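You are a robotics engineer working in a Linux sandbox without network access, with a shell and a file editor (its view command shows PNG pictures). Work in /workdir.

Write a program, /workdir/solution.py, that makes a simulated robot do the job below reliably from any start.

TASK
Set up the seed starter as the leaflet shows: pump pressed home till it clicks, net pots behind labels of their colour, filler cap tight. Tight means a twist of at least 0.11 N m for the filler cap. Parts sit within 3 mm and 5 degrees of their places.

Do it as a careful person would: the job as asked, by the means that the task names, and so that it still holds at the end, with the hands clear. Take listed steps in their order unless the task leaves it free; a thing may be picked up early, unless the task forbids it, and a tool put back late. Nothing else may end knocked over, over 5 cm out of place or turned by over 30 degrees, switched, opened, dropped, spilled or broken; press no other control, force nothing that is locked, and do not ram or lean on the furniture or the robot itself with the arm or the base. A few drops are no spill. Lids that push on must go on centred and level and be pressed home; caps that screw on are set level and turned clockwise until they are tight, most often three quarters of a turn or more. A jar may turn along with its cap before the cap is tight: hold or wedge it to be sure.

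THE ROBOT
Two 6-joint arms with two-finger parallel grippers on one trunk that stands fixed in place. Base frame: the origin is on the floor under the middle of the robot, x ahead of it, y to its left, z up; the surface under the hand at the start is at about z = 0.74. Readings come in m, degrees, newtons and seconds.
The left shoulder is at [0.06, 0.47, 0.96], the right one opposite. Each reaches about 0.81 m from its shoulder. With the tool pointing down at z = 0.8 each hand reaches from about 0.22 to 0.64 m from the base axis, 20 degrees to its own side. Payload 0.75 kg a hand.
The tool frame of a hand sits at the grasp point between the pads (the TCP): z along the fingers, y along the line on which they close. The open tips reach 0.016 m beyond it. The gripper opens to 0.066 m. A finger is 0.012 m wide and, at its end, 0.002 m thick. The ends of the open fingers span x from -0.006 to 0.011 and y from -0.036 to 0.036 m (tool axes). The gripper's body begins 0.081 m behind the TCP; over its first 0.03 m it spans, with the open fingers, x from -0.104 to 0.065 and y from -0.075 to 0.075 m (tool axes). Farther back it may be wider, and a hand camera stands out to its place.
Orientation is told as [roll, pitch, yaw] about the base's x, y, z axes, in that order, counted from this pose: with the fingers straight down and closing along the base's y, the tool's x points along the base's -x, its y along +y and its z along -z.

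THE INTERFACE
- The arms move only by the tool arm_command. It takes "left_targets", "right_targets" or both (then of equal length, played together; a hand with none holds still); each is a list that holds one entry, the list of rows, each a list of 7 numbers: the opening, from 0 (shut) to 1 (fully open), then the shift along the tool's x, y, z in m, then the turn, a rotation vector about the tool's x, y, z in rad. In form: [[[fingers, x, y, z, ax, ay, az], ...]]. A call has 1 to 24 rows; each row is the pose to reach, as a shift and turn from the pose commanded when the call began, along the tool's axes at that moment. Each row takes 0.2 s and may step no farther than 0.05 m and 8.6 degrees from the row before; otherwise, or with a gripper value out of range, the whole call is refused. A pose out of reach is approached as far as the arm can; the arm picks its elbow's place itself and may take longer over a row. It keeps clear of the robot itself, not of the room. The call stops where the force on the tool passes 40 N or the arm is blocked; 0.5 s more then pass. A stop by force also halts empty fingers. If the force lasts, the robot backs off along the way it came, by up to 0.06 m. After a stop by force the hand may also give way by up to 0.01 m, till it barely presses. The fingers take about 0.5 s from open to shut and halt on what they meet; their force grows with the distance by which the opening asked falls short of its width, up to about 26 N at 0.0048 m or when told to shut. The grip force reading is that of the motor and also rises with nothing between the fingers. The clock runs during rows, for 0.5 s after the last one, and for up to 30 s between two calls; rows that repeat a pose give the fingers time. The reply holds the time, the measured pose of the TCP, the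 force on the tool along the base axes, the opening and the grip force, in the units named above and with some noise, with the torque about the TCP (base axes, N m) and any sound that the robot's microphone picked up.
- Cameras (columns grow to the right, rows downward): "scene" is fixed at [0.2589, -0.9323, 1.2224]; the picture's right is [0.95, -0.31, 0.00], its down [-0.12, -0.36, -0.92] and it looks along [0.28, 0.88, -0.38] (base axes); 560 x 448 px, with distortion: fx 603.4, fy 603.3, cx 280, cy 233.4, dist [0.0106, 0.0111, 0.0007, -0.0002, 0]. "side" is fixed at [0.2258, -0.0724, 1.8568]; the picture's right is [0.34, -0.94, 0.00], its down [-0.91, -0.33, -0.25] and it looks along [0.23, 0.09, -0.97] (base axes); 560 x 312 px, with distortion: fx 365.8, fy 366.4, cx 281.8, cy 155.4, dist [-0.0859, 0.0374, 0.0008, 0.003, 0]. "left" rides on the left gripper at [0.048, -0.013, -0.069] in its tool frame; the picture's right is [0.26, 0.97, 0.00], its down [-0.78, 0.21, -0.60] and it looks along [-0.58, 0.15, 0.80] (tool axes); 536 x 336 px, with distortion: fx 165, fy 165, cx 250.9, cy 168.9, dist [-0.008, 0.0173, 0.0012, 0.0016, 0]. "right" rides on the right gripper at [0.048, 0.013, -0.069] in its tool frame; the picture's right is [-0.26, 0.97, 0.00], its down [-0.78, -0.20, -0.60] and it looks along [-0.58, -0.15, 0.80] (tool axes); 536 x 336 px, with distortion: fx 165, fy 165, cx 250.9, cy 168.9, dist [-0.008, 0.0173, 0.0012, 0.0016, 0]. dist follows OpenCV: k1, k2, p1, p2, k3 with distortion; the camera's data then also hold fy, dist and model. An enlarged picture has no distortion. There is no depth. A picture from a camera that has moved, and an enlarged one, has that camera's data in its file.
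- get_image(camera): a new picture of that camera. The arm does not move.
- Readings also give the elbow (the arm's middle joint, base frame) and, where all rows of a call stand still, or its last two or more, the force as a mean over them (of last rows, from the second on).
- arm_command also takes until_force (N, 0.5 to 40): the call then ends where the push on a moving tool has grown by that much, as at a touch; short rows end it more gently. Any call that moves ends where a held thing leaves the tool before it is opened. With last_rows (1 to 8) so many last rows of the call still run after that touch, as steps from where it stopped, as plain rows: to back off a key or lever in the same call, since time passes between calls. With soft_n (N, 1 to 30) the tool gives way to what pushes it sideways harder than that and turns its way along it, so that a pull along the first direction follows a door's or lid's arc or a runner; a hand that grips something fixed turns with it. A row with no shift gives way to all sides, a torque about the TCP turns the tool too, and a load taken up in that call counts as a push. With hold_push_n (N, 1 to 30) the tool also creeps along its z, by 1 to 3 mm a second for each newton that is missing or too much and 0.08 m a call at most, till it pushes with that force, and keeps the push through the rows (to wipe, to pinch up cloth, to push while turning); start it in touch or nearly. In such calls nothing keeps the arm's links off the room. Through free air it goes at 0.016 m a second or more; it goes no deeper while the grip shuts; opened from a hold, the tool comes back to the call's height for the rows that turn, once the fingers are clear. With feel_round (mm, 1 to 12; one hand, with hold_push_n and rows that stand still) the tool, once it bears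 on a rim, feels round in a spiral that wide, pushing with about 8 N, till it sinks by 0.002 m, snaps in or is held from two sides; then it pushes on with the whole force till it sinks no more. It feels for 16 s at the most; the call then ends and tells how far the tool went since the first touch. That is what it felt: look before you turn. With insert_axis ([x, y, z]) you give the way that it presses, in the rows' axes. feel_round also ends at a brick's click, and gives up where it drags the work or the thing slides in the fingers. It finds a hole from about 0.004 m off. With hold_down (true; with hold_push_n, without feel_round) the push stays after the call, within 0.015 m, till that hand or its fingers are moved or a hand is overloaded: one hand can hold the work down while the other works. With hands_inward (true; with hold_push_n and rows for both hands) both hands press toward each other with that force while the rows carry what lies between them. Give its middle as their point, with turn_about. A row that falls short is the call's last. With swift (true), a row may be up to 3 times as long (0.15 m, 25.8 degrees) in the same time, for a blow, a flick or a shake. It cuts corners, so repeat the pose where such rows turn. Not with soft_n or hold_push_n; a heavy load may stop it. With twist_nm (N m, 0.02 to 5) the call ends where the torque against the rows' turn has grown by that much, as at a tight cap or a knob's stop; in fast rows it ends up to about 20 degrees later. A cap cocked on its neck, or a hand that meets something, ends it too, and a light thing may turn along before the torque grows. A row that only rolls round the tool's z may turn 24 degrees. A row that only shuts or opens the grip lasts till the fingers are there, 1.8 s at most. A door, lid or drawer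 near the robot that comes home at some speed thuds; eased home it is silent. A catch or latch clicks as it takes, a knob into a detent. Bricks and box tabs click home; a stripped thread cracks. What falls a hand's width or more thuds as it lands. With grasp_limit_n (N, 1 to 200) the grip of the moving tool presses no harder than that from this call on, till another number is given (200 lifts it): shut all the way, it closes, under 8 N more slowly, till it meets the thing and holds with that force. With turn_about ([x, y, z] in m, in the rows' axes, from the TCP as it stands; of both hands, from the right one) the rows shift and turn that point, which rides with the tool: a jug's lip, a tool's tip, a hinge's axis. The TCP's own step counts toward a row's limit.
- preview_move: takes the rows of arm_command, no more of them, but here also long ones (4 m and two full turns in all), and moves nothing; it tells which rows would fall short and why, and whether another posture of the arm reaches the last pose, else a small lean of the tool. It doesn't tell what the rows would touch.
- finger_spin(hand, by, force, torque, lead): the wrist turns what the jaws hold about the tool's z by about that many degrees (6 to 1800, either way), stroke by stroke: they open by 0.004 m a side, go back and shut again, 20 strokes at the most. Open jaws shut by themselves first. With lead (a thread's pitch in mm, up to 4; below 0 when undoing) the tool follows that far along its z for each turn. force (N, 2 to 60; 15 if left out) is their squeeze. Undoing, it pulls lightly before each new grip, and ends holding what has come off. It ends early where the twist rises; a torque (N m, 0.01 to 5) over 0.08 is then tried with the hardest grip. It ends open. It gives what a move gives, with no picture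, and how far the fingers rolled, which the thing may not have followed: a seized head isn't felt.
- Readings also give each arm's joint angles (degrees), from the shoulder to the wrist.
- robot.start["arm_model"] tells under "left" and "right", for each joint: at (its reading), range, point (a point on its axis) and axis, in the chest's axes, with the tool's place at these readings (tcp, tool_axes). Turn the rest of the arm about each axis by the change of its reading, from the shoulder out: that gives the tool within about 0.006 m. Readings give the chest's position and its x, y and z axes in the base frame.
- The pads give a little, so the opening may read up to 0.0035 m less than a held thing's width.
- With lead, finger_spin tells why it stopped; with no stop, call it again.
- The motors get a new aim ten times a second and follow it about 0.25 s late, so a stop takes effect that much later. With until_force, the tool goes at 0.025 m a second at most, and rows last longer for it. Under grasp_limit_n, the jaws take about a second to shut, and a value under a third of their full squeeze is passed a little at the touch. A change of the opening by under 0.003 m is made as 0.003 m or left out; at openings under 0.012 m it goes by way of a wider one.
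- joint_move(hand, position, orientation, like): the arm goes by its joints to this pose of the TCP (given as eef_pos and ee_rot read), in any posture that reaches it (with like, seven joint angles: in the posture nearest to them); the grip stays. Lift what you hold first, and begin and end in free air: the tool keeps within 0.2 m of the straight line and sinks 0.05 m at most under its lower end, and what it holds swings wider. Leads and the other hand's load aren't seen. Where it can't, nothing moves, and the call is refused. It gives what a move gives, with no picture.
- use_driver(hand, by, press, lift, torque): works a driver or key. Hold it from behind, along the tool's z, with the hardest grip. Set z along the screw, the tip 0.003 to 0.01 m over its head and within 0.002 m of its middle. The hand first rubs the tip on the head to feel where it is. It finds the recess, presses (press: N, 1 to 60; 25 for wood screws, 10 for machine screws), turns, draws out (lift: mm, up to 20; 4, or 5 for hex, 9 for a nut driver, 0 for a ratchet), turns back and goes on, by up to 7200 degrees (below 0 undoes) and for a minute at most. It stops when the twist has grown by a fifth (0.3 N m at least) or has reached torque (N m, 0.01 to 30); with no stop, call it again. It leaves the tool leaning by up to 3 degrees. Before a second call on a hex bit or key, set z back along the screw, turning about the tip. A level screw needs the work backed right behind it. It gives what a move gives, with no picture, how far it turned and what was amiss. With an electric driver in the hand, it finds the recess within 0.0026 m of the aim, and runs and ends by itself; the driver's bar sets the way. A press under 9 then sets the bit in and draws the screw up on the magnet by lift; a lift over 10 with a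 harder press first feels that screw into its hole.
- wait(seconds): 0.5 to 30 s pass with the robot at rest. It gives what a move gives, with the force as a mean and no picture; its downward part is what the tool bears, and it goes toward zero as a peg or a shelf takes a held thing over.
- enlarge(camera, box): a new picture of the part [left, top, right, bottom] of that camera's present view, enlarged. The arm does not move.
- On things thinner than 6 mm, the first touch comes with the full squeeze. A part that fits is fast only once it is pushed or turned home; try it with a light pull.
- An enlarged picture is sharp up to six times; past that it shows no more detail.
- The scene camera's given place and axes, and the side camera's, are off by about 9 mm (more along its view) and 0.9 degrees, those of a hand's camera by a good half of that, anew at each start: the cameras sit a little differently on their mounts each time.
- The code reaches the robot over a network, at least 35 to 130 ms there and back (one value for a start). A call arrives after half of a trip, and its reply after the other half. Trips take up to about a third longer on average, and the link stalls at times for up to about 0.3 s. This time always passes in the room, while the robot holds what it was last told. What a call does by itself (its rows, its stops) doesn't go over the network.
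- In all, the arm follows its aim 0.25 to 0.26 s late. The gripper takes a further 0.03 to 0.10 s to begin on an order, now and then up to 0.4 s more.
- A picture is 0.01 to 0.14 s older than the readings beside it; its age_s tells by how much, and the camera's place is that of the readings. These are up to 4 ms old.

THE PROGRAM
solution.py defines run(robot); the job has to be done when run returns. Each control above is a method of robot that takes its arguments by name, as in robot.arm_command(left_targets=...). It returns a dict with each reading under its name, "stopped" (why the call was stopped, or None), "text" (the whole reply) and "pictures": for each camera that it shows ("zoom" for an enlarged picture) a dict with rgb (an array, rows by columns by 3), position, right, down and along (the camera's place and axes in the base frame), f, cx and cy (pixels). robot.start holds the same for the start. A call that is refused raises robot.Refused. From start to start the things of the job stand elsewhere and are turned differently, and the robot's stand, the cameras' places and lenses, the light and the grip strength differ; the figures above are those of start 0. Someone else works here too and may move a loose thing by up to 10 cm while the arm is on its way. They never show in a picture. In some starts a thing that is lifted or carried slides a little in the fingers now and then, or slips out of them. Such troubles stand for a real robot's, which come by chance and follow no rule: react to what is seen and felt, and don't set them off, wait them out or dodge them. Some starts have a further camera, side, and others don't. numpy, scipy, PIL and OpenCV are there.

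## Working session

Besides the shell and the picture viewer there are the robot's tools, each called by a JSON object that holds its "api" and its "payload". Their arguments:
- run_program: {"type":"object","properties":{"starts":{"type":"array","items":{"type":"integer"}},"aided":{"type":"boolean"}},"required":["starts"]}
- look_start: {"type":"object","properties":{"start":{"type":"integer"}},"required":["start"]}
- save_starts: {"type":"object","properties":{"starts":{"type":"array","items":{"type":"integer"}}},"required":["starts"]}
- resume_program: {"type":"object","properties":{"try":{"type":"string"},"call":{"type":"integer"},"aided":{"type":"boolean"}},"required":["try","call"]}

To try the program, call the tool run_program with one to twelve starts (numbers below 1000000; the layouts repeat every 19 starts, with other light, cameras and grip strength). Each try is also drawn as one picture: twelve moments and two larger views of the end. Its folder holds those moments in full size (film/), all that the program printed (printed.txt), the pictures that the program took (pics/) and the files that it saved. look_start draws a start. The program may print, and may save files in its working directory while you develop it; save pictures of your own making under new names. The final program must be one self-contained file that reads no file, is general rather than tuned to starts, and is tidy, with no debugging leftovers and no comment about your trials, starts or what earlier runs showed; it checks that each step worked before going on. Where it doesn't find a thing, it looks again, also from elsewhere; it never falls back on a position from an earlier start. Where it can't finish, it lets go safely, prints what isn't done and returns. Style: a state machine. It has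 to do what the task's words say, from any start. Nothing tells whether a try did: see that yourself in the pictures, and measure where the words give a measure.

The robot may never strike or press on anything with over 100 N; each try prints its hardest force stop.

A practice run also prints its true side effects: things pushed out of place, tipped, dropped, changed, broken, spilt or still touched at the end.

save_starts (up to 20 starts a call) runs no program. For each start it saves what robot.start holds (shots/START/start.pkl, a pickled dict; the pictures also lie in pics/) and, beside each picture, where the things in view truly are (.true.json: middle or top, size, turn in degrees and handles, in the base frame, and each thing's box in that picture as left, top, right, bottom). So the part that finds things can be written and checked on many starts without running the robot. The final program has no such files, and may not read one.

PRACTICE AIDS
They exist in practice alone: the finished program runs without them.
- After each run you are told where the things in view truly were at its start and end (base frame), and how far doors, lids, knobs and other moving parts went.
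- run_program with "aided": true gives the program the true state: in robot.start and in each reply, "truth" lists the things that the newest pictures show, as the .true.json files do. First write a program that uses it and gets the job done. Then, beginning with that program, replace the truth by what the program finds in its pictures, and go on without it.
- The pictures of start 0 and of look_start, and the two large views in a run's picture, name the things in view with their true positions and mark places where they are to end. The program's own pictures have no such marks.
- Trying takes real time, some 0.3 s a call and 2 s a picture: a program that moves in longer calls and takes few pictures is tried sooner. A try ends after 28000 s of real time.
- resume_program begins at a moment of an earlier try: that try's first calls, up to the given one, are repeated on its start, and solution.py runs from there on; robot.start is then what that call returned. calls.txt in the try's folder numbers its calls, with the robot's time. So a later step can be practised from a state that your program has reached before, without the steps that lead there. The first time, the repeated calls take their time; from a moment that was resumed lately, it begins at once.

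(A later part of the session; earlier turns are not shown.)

```bash
cd /workdir; wc -l src/m*.py; ls runs | tail -12
```

```text
    32 src/m0_head.py
    85 src/m1_geometry.py
   146 src/m2_shapes.py
   203 src/m3_kinds.py
   230 src/m4_arm.py
   159 src/m5_world.py
   150 src/m6_views.py
   176 src/m7_fitting.py
   228 src/m8_finding.py
   182 src/m9_planning.py
   129 src/ma_looking.py
   218 src/mb_handling.py
   449 src/mc_job.py
  2387 total
022_start50
022_start51
022_start54
022_start55
023_start57
023_start58
023_start59
023_start61
023_start66
023_start68
023_start71
023_start72
```

```bash
cd /workdir; cat src/m0*.py src/m1*.py src/m3*.py src/m4*.py
```

```text
"""Sets up the seed starter in the order of its leaflet.

The program surveys the table with the hand cameras, calibrates both arms on the tank and
draws the tank to where both hands reach it from above. Then it puts in the pump, deck,
net pots, peat cones, domes, filler cap, lamp post and hood. Each step is a state of the
machine in Job; a part counts as fitted only when a picture shows it in its place.

Lengths are in metres and angles in radians; shapes and grips are given in millimetres.
"""
from dataclasses import dataclass, field, replace
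from functools import cached_property
from itertools import chain

import cv2
import numpy as np
from scipy.spatial import ConvexHull
from scipy.spatial.transform import Rotation

MM = 0.001
DEG = np.pi / 180
X, Y, Z = 0, 1, 2
UP = np.array([0.0, 0.0, 1.0])
TABLE_TOP = 0.74
MAT_TOP = 0.748


class Trouble(Exception):
    """A step did not work; the state machine surveys the table anew and retries."""


class Misfit(Trouble):
    """A part did not go into its place as it should, though everything is where it is believed to be."""
# ------------------------------------------------------------------------------ geometry
# Poses are 4 x 4 matrices. All helpers also take stacks of their arguments.

def shift(offset):
    offset = np.asarray(offset, float)
    pose = np.zeros(offset.shape[:-1] + (4, 4)) + np.eye(4)
    pose[..., :3, 3] = offset
    return pose


def about(axis, angle):
    angle = np.asarray(angle, float)
    i, j = (axis + 1) % 3, (axis + 2) % 3
    pose = np.zeros(angle.shape + (4, 4)) + np.eye(4)
    pose[..., i, i] = pose[..., j, j] = np.cos(angle)
    pose[..., j, i] = np.sin(angle)
    pose[..., i, j] = -pose[..., j, i]
    return pose


def rigid(motion):
    """The pose for six numbers: a shift and a rotation vector."""
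    motion = np.asarray(motion, float)
    angle = length(motion[..., 3:])[..., None, None] / np.pi
    cross = np.cross(np.eye(3), motion[..., None, 3:])
    pose = shift(motion[..., :3])
    pose[..., :3, :3] += np.sinc(angle) * cross + np.sinc(angle / 2) ** 2 / 2 * cross @ cross
    return pose


def motion_of(pose):
    turn = Rotation.from_matrix(pose[..., :3, :3].reshape(-1, 3, 3)).as_rotvec()
    return np.concatenate([pose[..., :3, 3], turn.reshape(pose.shape[:-2] + (3,))], -1)


def inverse(pose):
    result = np.zeros_like(pose) + np.eye(4)
    result[..., :3, :3] = np.swapaxes(pose[..., :3, :3], -1, -2)
    result[..., :3, 3] = -np.einsum("...ji,...j->...i", pose[..., :3, :3], pose[..., :3, 3])
    return result


def transport(pose):
    """The matrix that turns a small motion in the outer frame into the same motion in the pose's frame."""
    back = pose[:3, :3].T
    return np.block([[back, -back @ np.cross(np.eye(3), pose[:3, 3])], [np.zeros((3, 3)), back]])


def apply(pose, points):
    moved = np.atleast_2d(points) @ np.swapaxes(pose[..., :3, :3], -1, -2) + pose[..., None, :3, 3]
    return moved[..., 0, :] if np.ndim(points) == 1 else moved


def length(vector):
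    return np.sqrt(np.einsum("...i,...i->...", vector, vector))


def unit(vector):
    return vector / (length(vector)[..., None] + 1e-12)


def wrap(angle):
    return (angle + np.pi) % (2 * np.pi) - np.pi


def yaw_of(pose):
    return np.arctan2(pose[..., 1, 0], pose[..., 0, 0])


def lean_of(pose):
    """The angle between the pose's z axis and the vertical."""
    return np.arccos(np.clip(pose[..., 2, 2], -1, 1))


def planar(x, y, z, yaw):
    return shift(np.stack(np.broadcast_arrays(x, y, z), -1)) @ about(Z, yaw)


def grid(*axes):
    """Every combination of the given values, one per row."""
    return np.stack(np.meshgrid(*axes, indexing="ij"), -1).reshape(-1, len(axes))


def full_turn(steps):
    return np.arange(steps) * 2 * np.pi / steps
# ------------------------------------------------------------------- the parts of the kit

@dataclass(eq=False)
class Grip:
    """A way to hold a part: the hand's pose in the part's frame."""
    pose: np.ndarray
    width: float
    cost: float = 0.0
    fits: bool = True


def grips_across(axis, width, point, leans, beyond=2.0, cost=0.0, fits=True):
    """Grips that close along an axis of the part, leaning about it, with the camera on either side."""
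    closing = {X: about(Z, np.pi / 2), Y: np.eye(4), Z: about(X, np.pi / 2)}[axis]
    return [Grip(shift(np.array(point) * MM) @ closing @ about(Y, np.pi + lean * DEG) @ shift(UP * beyond * MM)
                 @ about(Z, side), width * MM, cost, fits) for lean in leans for side in (0, np.pi)]


@dataclass(eq=False)
class Kind:
    """A kind of part. Its frame has z up and its origin at the foot, as the part is fitted."""
    name: str
    colours: list
    mesh: Mesh
    solids: list
    rests: list
    grips: list = field(default_factory=list)
    symmetry: int = 0
    squeeze: float = 200.0
    mass: float = 0.02
    least_match: float = 0.5

    def __post_init__(self):
        self.points = block_points(self.solids, 11 * MM)
        lowest = [apply(rest, self.mesh.vertices)[:, Z].min() for rest in self.rests]
        self.rests = [shift(-np.r_[apply(rest, self.mesh.centre)[:2], low]) @ rest
                      for rest, low in zip(self.rests, lowest)]
        self.grips = [grip for grip in self.grips if self.suits(grip)]

    def suits(self, grip):
        """Whether the hand meets the part only with its fingertips."""
        points = apply(grip.pose, np.vstack([finger_points(grip.width), BODY_POINTS]))
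        distance = np.min([block_distance(solid, points) for solid in self.solids], 0)
        return distance.min() > -1.6 * MM and distance[-len(BODY_POINTS):].min() > BODY_SWELL + 5 * MM

    @property
    def twins(self):
        """The turns about z that leave the part as it is; symmetry 0 stands for a round part."""
        return about(Z, full_turn(self.symmetry or 24))

    def yaws(self, rest):
        """Yaws, finely enough spaced for a search, in which the part looks different as it rests."""
        steps = 2 * int(self.mesh.radius / 0.007 + 7)
        if abs(rest[2, 2]) < 0.9:
            return full_turn(steps)
        return full_turn(steps)[:steps // self.symmetry if self.symmetry else 1]


STANDING, INVERTED = np.eye(4), about(X, np.pi)
HOLE_PITCH, OPENING_Y, TANK_TOP = 63.7, -22.0, 62.0
PUMP_SEAT, NECK, SOCKET = (32.0, OPENING_Y), (-88.0, 38.0), (0.0, 44.0)
POT_COLOURS = ("green", "purple", "orange")
SIDEWAYS = (0, 10, 20, 30, 45, 60, 75, 90, 105, 120, 135, 150, 165, 180)
LEANS = (0, 10, -10, 20, -20, 32, -32, 45, -45)
ALL_ROUND = range(0, 360, 15)


def lying(degrees=90):
    return about(Y, degrees * DEG)


def tank_kind():
    body = closed(loft([(122.3, 61.3, 7.6, 0), (125, 64, 10.3, 2.7), (125, 64, 10.3, 61.8), (124.8, 63.8, 10, 62)]))
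    body[-1:] = loft([(95.1, 24.1, 0.3, 62), (95.1, 24.1, 0.3, 58.2)], 0, OPENING_Y) + loft(
        [(120, 59, 5, 58.2), (120, 59, 5, 3), (0, 0, 0, 3)])
    socket = loft([(15.05, 11.2, 1, 62), (15.05, 11.2, 1, 86), (11.35, 7.35, 0.3, 86), (11.35, 7.35, 0.3, 62),
                   (0, 0, 0, 62)], *SOCKET, 12)
    neck = lathe([(12.8, 62), (12.8, 71.8), (9, 71.8), (9, 62), (0, 62)], *NECK)
    seat = lathe([(16.4, 7.19), (15.9, 7.2), (0, 7.2)], *PUMP_SEAT)
    solids = [block(125, 64, 10, 0, 6), block(125, 9, 5, 0, 62, 0, -55), block(125, 31, 10, 0, 62, 0, 33),
              block(15, 64, 10, 0, 62, 110), block(15, 64, 10, 0, 62, -110),
              block(15, 11.2, 1, 62, 86, *SOCKET), rod(12.8, 62, 72, *NECK)]
    leans = (*LEANS, 58, -58)
    grips = grips_across(X, 30, (*SOCKET, 72), leans) + grips_across(Y, 22.4, (*SOCKET, 72), leans)
    for x in (0, -55, 55):
        grips += grips_across(Y, 18, (x, -55, 52), leans, cost=6.0 if x else 1.0)
    for x, y in grid([-110, 110], [-34, -10]):
        grips += grips_across(X, 30, (x, y, 56), (32, -32, 45, -45, 58, -58), cost=7.0)
    for turn in shift(np.r_[NECK, 67] * MM) @ about(Z, full_turn(12)):
        grips += [replace(grip, pose=turn @ grip.pose) for grip in grips_across(Y, 25.6, (0, 0, 0), (32, 45, 58), 0.0, 7.0)]
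    return Kind("tank", ["pale"], Mesh([body, socket, neck, seat], [seat[1]]), solids, [STANDING], grips, 1)


def pump_kind():
    rings = closed(lathe([(15.05, 0), (15.05, 17), (12.2, 19.7), (6.6, 19.7), (6.6, 46.1), (5.6, 47.1)]))
    grips = (grips_across(Y, 13, (0, 0, 29), SIDEWAYS[:10]) + grips_across(Y, 13, (0, 0, 38), (0, 10, 20), cost=1.0)
             + grips_across(Y, 30, (0, 0, 9), SIDEWAYS[4:], fits=False)
             + grips_across(Z, 47, (0, 0, 23.5), (0,), cost=1.0, fits=False))
    return Kind("pump", ["blue", "pale"], Mesh([rings], [rings[4]]), [rod(15, 0, 20), rod(6.5, 20, 47)],
                [STANDING, lying(), lying(106)], grips, least_match=0.38)


def deck_kind():
    plate = closed(loft([(94.5, 23.5, 1, 0), (94.5, 23.5, 1, 6.5), (99.6, 28.5, 6.5, 6.5), (99.6, 28.5, 6.5, 16.5)]))
    holes = [lathe([(17.9, 16.51), (17.4, 16.52), (0, 16.53)], place * HOLE_PITCH) for place in (-1, 0, 1)]
    solids = [block(99.6, 5.5, 3, 0, 16.5, 0, y) for y in (-23, 23)] + [
        block(half, 28.5, 3, 0, 16.5, x) for x, half in ((-90.3, 9.3), (-31.8, 14.4), (31.8, 14.4), (90.3, 9.3))]
    grips = grips_across(Y, 57, (0, 0, 11.5), LEANS, 1.5) + grips_across(
        X, 30, (HOLE_PITCH / 2, 0, 9), LEANS[:7], cost=3.0)
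    return Kind("deck", ["pale"], Mesh([plate, *holes], [hole[1] for hole in holes]), solids, [STANDING], grips, 2,
                mass=0.08)


def pot_kind(colour):
    mesh = Mesh([closed(lathe([(14, 0), (16.9, 32), (20, 32), (20, 43), (19, 44), (15.9, 44), (12, 3)]))])
    grips = grips_across(Y, 40, (0, 0, 38), SIDEWAYS[:8], 1.0) + grips_across(
        Y, 31, (0, 0, 14), SIDEWAYS[5:], fits=False) + grips_across(Z, 44, (0, 0, 22), (0,), cost=2.0, fits=False)
    return Kind(colour + " net pot", [colour], mesh, [rod(15, 0, 16), rod(16.5, 16, 32), rod(20, 32, 44)],
                [STANDING, lying(79.4), INVERTED], grips, squeeze=14.0)


def cone_kind():
    rings = closed(lathe([(10.8, 0), (13.45, 45.8), (11.6, 47.6), (3.1, 47.6)]))
    grips = (grips_across(Y, 26.4, (0, 0, 39.5), SIDEWAYS[:8], 1.0) + grips_across(Y, 26.7, (0, 0, 44), (0,), 1.0, 6.0)
             + grips_across(Y, 24, (0, 0, 20), SIDEWAYS[4:], fits=False)
             + grips_across(Z, 47.6, (0, 0, 23.8), (0,), cost=1.0, fits=False))
    return Kind("peat cone", ["brown"], Mesh([rings], [rings[-2]]), [rod(12, 0, 24), rod(13.4, 24, 47.6)],
                [STANDING, lying(86.7), INVERTED], grips, squeeze=6.0)


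def dome_kind():
    mesh = Mesh([closed(lathe([(24, 0), (23.4, 31), (22, 35), (8, 36.5)]))])
    return Kind("dome", ["pale"], mesh, [rod(24, 0, 37)], [STANDING, lying(91), INVERTED],
                grips_across(Y, 47.5, (0, 0, 20), SIDEWAYS), squeeze=8.0)


def cap_kind():
    mesh = Mesh([closed(lathe([(13.6, 13), (13.6, 0), (17.07, 0), (17.07, 15), (16.07, 16)]))])
    grips = grips_across(Y, 34, (0, 0, 7), (0,), 1.0) + grips_across(
        Y, 34, (0, 0, 8), SIDEWAYS[1:], 1.0, fits=False)
    return Kind("filler cap", ["blue"], mesh, [rod(17, 0, 16)], [STANDING, lying(), INVERTED], grips)


def post_kind():
    mesh = Mesh([closed(loft([(10.95, 7, 1, 0), (10.95, 7, 1, 118), (7.9, 5, 1, 118), (7.9, 5, 1, 142)], corners=12))])
    leans = [lean for lean in range(-135, 136, 15)]
    grips = [grip for axis, width, cost in ((Y, 14, 0.0), (X, 22, 0.3))
             for height, extra in ((75, 0.0), (100, 0.5))
             for grip in grips_across(axis, width, (0, 0, height), leans, 4.0, cost + extra)]
    return Kind("lamp post", ["pale"], mesh, [block(11, 7, 1, 0, 118), block(8, 5, 1, 118, 142)],
                [STANDING, about(X, np.pi / 2), lying()], grips, 2, mass=0.06)


def hood_kind():
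    lamp = closed(loft([(95, 28, 12.4, 1), (95, 28, 12.4, 16)], 0, -66))
    socket = loft([(11, 8, 1, 1), (14.25, 11.1, 1.5, 1), (14.25, 11.1, 1.5, 23), (8.3, 5.4, 0.8, 23),
                   (8.3, 5.4, 0.8, 1), (11, 8, 1, 1)], corners=12)
    arm = closed(loft([(11.8, 14.5, 0, 5), (11.8, 14.5, 0, 12.5)], 0, -24.5, 4))
    solids = [block(95, 28, 12, 0, 16, 0, -66), block(14.25, 11.1, 1, 0, 23), block(11.8, 14.5, 0, 0, 12.5, 0, -24.5)]
    leans = (*LEANS, 58, -58)
    grips = (grips_across(Y, 22.2, (0, 0, 18), leans, 2.0) + grips_across(Y, 56, (0, -66, 9), leans, 1.0, 4.0)
             + grips_across(X, 23.6, (0, -24, 7), leans, cost=1.0, fits=False)
             + grips_across(X, 28.5, (0, 0, 17), leans, cost=2.0, fits=False))
    return Kind("lamp hood", ["pale"], Mesh([lamp, socket, arm]), solids, [STANDING], grips, 1, mass=0.12)


TANK, PUMP, DECK, CONE, DOME = tank_kind(), pump_kind(), deck_kind(), cone_kind(), dome_kind()
CAP, POST, HOOD = cap_kind(), post_kind(), hood_kind()
POTS = {colour: pot_kind(colour) for colour in POT_COLOURS}


@dataclass(eq=False)
class Slot:
    """A part's place in the tank's frame.

    The part enters its seat at the height `mouth` above that place and is free of the tank at `rise`.
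    Where the fingers lack room, they may let it slide the last `drop` into its seat.
    """
    kind: Kind
    pose: np.ndarray
    mouth: float
    rise: float
    drop: float
    thing: object = None
    secured: bool = False


# The hood's weight takes up the play of the post in its socket and its own on the post.
HOOD_DROOP = shift([0, -3.8 * MM, 0]) @ about(X, 4 * DEG)


def leaflet_slots(labels):
    """The places of all parts in the leaflet's order, given the colours of the labels along the tank's x axis."""
    holes = [(place * HOLE_PITCH, OPENING_Y) for place in (-1, 0, 1)]
    rows = [(PUMP, PUMP_SEAT, 7, 10, 72, 0), (DECK, (0, OPENING_Y), 56, 6, 28, 2),
            *[(POTS[colour], hole, 41, 32, 58, 8) for colour, hole in zip(labels, holes)],
            *[(CONE, hole, 44, 41, 60, 12) for hole in holes], *[(DOME, hole, 73, 19, 45, 0) for hole in holes],
            (CAP, NECK, 62, 10, 32, 0), (POST, SOCKET, 62, 24, 45, 0), (HOOD, SOCKET, 180, 23, 42, 0)]
    return [Slot(kind, shift(np.r_[place, height] * MM), *np.multiply(heights, MM)) for kind, place, height, *heights in rows]


# The order in which parts are searched for: those that are easy to tell come first.
KIT = [HOOD, DECK, *POTS.values(), CAP, PUMP, DOME, DOME, DOME, CONE, CONE, CONE, POST]
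# ------------------------------------------------------------------------------ the arms

LINKS = [(Z, (0, 0, 0)), (Y, (0, 0, 0)), (Y, (0.05955, 0, 0.3)), (Z, (0, 0, 0.3)), (Y, (0, 0, 0)), (Z, (0, 0, 0))]
UPPER_ARM, UPPER_ARM_BEND, FOREARM, WRIST_TO_TCP = np.hypot(0.05955, 0.3), np.arctan2(0.05955, 0.3), 0.3, 0.1997
LINK_MASSES = [(1, 0.8, (0.02, 0, 0.2)), (2, 0.75, (0, 0, 0.17)), (4, 0.15, (0, 0, 0.04)), (5, 0.65, (-0.005, 0, 0.1))]
JOINTS_LOW = np.array([-110, -60, 29, -115, 14, -171]) * DEG
JOINTS_HIGH = np.array([110, 67, 155, 115, 122, 171]) * DEG
TOOL_DOWN = about(Y, np.pi)
TCP_TO_TIPS = shift(np.array([3.2, 0, 16.3]) * MM)
WIDE_OPEN = 66 * MM
# How far each joint gives per N m, and the half width of its friction band, bare and per N m.
GIVE = np.array([0.62, 0.16, 0.2, 0.83, 0.68, 2.5]) * DEG
FRICTION = np.array([0.26, 0.28, 0.1, 0.1, 0.1, 0.3]) * DEG
FRICTION_PER_LOAD = np.array([0.03, 0.058, 0.085, 0.1, 0.05, 0.0]) * DEG
ROW_SHIFT, ROW_TURN, ROWS_PER_CALL = 0.045, 8.2 * DEG, 21


def link_frames(joints):
    """The frames of the six joints and of the TCP, from the shoulder."""
    frames = [np.eye(4)]
    for index, (axis, offset) in enumerate(LINKS):
        frames.append(frames[-1] @ shift(offset) @ about(axis, joints[..., index]))
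    return frames[1:] + [frames[-1] @ shift(UP * WRIST_TO_TCP)]


def joints_for(tcp):
    """The joint angles that put the TCP at a pose from the shoulder, with elbow up and wrist bent down."""
    wrist = tcp[..., :3, 3] - WRIST_TO_TCP * tcp[..., :3, Z]
    reach = length(wrist)
    slope = np.arctan2(length(wrist[..., :2]), wrist[..., Z])
    upper, fore = (np.arccos(np.clip((near ** 2 + reach ** 2 - far ** 2) / (2 * near * reach), -1, 1))
                   for near, far in ((UPPER_ARM, FOREARM), (FOREARM, UPPER_ARM)))
    waist = np.arctan2(wrist[..., Y], wrist[..., X])
    hand = about(Y, -slope - fore) @ about(Z, -waist) @ tcp
    return np.stack([waist, slope - upper - UPPER_ARM_BEND, upper + fore + UPPER_ARM_BEND,
                     np.arctan2(hand[..., 1, 2], hand[..., 0, 2]), lean_of(hand),
                     np.arctan2(hand[..., 2, 1], -hand[..., 2, 0])], -1)


def strain(joints):
    """A cost that grows toward the ends of the joints' ranges and is infinite beyond them."""
    room = np.minimum(joints - JOINTS_LOW, JOINTS_HIGH - joints)
    cost = 3 * np.exp(-np.maximum(room, 0) / (np.array([8, 5, 9, 20, 9, 12]) * DEG)).sum(-1)
    return np.where((room > 0).all(-1), cost, np.inf)


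def jacobian(joints, offset=TCP_TO_TIPS):
    """How a point of the hand shifts and turns, in base axes, per joint."""
    frames = link_frames(joints)
    point = (frames[-1] @ offset)[..., :3, 3]
    axes = [frame[..., :3, axis] for frame, (axis, _) in zip(frames, LINKS)]
    return np.stack([np.concatenate([np.cross(axis, point - frame[..., :3, 3]), axis], -1)
                     for axis, frame in zip(axes, frames)], -1)


def weight_torques(joints):
    frames = link_frames(joints)
    torques = np.zeros(joints.shape)
    for link, mass, centre in LINK_MASSES:
        place = apply(frames[link], np.array(centre))
        for index in range(1, link + 1):
            moment = np.cross(place - frames[index][..., :3, 3], -9.81 * mass * UP)
            torques[..., index] += (moment * frames[index][..., :3, LINKS[index][0]]).sum(-1)
    return torques


class Arm:
    """One arm: its calibrated kinematics, and commands that allow for its give and friction.

    Poses of the hand are those of the point between the fingertips. `errors` holds what the
    calibration finds: six joint offsets, the camera's misplacement and the shoulder's.
    """

    def __init__(self, robot, side):
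        self.robot, self.side = robot, side
        self.signs = np.array([-1, 1, 1, -1, 1, -1]) if side == "left" else np.ones(6)
        self.shoulder = shift(np.add(robot.start["chest position"], robot.start["arm_model"][side]["point"][1]))
        self.errors, self.colour_cast = np.zeros(15), np.zeros(2)
        self.opening = WIDE_OPEN
        self.held, self.grasp = None, None
        self.bias, self.sounds = np.zeros(6), ""
        self.read(robot.start)
        picture = robot.start["pictures"][side]
        self.nominal_mount = inverse(self.hand()) @ camera_pose(picture)
        self.lens = np.array(picture["rgb"].shape[1::-1]), picture["f"], np.array([picture["cx"], picture["cy"]])
        self.lose_aim()

    def read(self, reply):
        """Takes in a reply; the finer reading of the TCP sharpens the joint angles."""
        self.reply, self.restless = reply, True
        self.sounds += str(reply.get("heard", ""))
        self.width = reply[self.side + "_gripper_width"]
        joints = np.delete(reply[self.side + "_joint angles"], 2) * DEG * self.signs
        roll, pitch, yaw = np.array(reply[self.side + "_ee_rot"]) * DEG
        self.tcp = (shift(reply[self.side + "_eef_pos"]) @ about(Z, yaw) @ about(Y, pitch) @ about(X, roll)
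                    @ TOOL_DOWN)
        weights = np.repeat([6.0, 0.85], 3)
        slopes = jacobian(joints, np.eye(4)) * weights[:, None]
        miss = pose_change(self.shoulder @ link_frames(joints)[-1], self.tcp) * weights
        self.joints = joints + np.linalg.solve(slopes.T @ slopes + np.eye(6), slopes.T @ miss)
        if self.held:
            self.held.pose = self.hand() @ self.hold

    @property
    def hold(self):
        """The pose, in the hand's frame, of the part that it holds."""
        return inverse(self.grasp.pose)

    def base(self, errors=None):
        return shift((self.errors if errors is None else errors)[..., 12:]) @ self.shoulder

    def hand(self, joints=None, errors=None):
        joints = self.joints if joints is None else joints
        errors = self.errors if errors is None else errors
        return self.base(errors) @ link_frames(joints + errors[..., :6])[-1] @ TCP_TO_TIPS

    def forearm(self, joints=None):
        return self.base() @ link_frames(self.joints if joints is None else joints)[2]

    def mount(self, errors=None):
        return self.nominal_mount @ rigid((self.errors if errors is None else errors)[..., 6:12])

    def camera(self, joints=None):
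        return self.hand(joints) @ self.mount()

    def solve(self, hand):
        return joints_for(inverse(self.base()) @ hand @ inverse(TCP_TO_TIPS)) - self.errors[:6]

    def lead(self, joints, way, push=np.zeros(6)):
        """How far the command must lead joints that move that way, for the hand to exert a push."""
        weight = 9.81 * self.held.kind.mass if self.held else 0.0
        effort = np.einsum("...i,...ij->...j", push + np.r_[weight * UP, 0, 0, 0], jacobian(joints))
        effort -= weight_torques(joints)
        return GIVE * effort + way * (FRICTION + FRICTION_PER_LOAD * np.abs(effort))

    def lose_aim(self):
        """After a stop the robot's commanded pose is known only roughly."""
        self.aim, self.aim_known = self.tcp, False

    def regain_aim(self):
        """A joint move on the spot makes the commanded pose known again; only in free air."""
        if self.aim_known:
            return
        aim = self.shoulder @ link_frames(self.joints + self.lead(self.joints, 0))[-1]
        angles = Rotation.from_matrix((aim @ TOOL_DOWN)[:3, :3]).as_euler("xyz", degrees=True)
        try:
            self.read(self.robot.joint_move(hand=self.side, position=aim[:3, 3].tolist(), orientation=angles.tolist(),
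                                            like=list(self.reply[self.side + "_joint angles"])))
        except self.robot.Refused:
            return
        self.aim, self.aim_known, self.bias = aim, not self.reply["stopped"], np.zeros(6)

    def send(self, aims, **options):
        """Plays commanded TCP poses, one per row, and tells why the robot stopped early, if it did."""
        rows = []
        for aim in aims:
            last = rows[-1] if rows else self.aim
            step = motion_of(inverse(last) @ aim)
            parts = int(max(length(step[:3]) / ROW_SHIFT, length(step[3:]) / ROW_TURN)) + 1
            rows += [last @ rigid(step * (part + 1) / parts) for part in range(parts)]
        for first in range(0, len(rows), ROWS_PER_CALL):
            call = np.array(rows[first:first + ROWS_PER_CALL])
            targets = [[self.opening / WIDE_OPEN, *row] for row in motion_of(inverse(self.aim) @ call).tolist()]
            self.read(self.robot.arm_command(**{self.side + "_targets": [targets]}, **options))
            self.aim = call[-1]
            if self.reply["stopped"]:
                self.lose_aim()
                return self.reply["stopped"]
        return None

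    def follow(self, path, push=np.zeros(6), rest=0, **options):
        """Moves through joint angles, one set per row, and rests for some rows at the last."""
        path = np.atleast_2d(path)
        way = np.clip(np.diff(np.vstack([self.joints, path]), axis=0) * min(len(path), 4) / (0.15 * DEG), -1, 1)
        aims = self.shoulder @ link_frames(path + self.bias + self.lead(path, way, push))[-1]
        return self.send([*aims] + [aims[-1]] * rest, **options)

    def line(self, hand, step):
        """Joint angles along the straight way to a pose of the hand, no more than a step apart."""
        start = self.hand()
        change = motion_of(inverse(start) @ hand)
        rows = int(max(length(change[:3]) / step, length(change[3:]) / ROW_TURN / 0.9)) + 1
        return self.solve(start @ rigid(np.arange(1, rows + 1)[:, None] / rows * change))

    def go(self, hand, step=0.02, **options):
        return self.follow(self.line(hand, step), **options)

    def settle(self, hand, within=0.8 * MM, point=np.zeros(3), tries=4):
        """Corrects the pose in free air until a point of the hand lies that near its place."""
        target = self.solve(hand)
        for _ in range(tries):
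            miss = apply(hand, point) - apply(self.hand(), point)
            if length(miss * [1, 1, 0.6]) < within and np.abs(target - self.joints).max() < 1.2 * DEG:
                break
            self.bias = np.clip(self.bias + 0.5 * (target - self.joints), -DEG, DEG)
            if self.follow(target):
                break

    def relax(self):
        """Brings the command to where the hand is, so that it does not spring when the fingers open."""
        self.bias = np.zeros(6)
        self.follow(self.joints)

    def grip(self, opening, squeeze=None):
        self.opening = float(np.clip(opening, 0, WIDE_OPEN))
        self.send([self.aim], **({"grasp_limit_n": squeeze} if squeeze else {}))

    @property
    def twist(self):
        """The torque with which the hand turns clockwise about the vertical, friction included."""
        return self.reply[self.side + "_ft_torque"][Z]

    def heard(self, sound):
        return sound in self.sounds

    def pause(self, seconds=0.5):
        self.read(self.robot.wait(seconds=seconds))
        self.restless = False


def pose_change(start, end):
    """The shift and turn from one pose to another, in base axes."""
    return np.concatenate([end[..., :3, 3] - start[..., :3, 3], motion_of(end @ inverse(start))[..., 3:]], -1)


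def camera_pose(picture):
    left, _, right = np.linalg.svd(np.c_[picture["right"], picture["down"], picture["along"]])
    pose = shift(picture["position"])
    pose[:3, :3] = left @ right
    return pose
```

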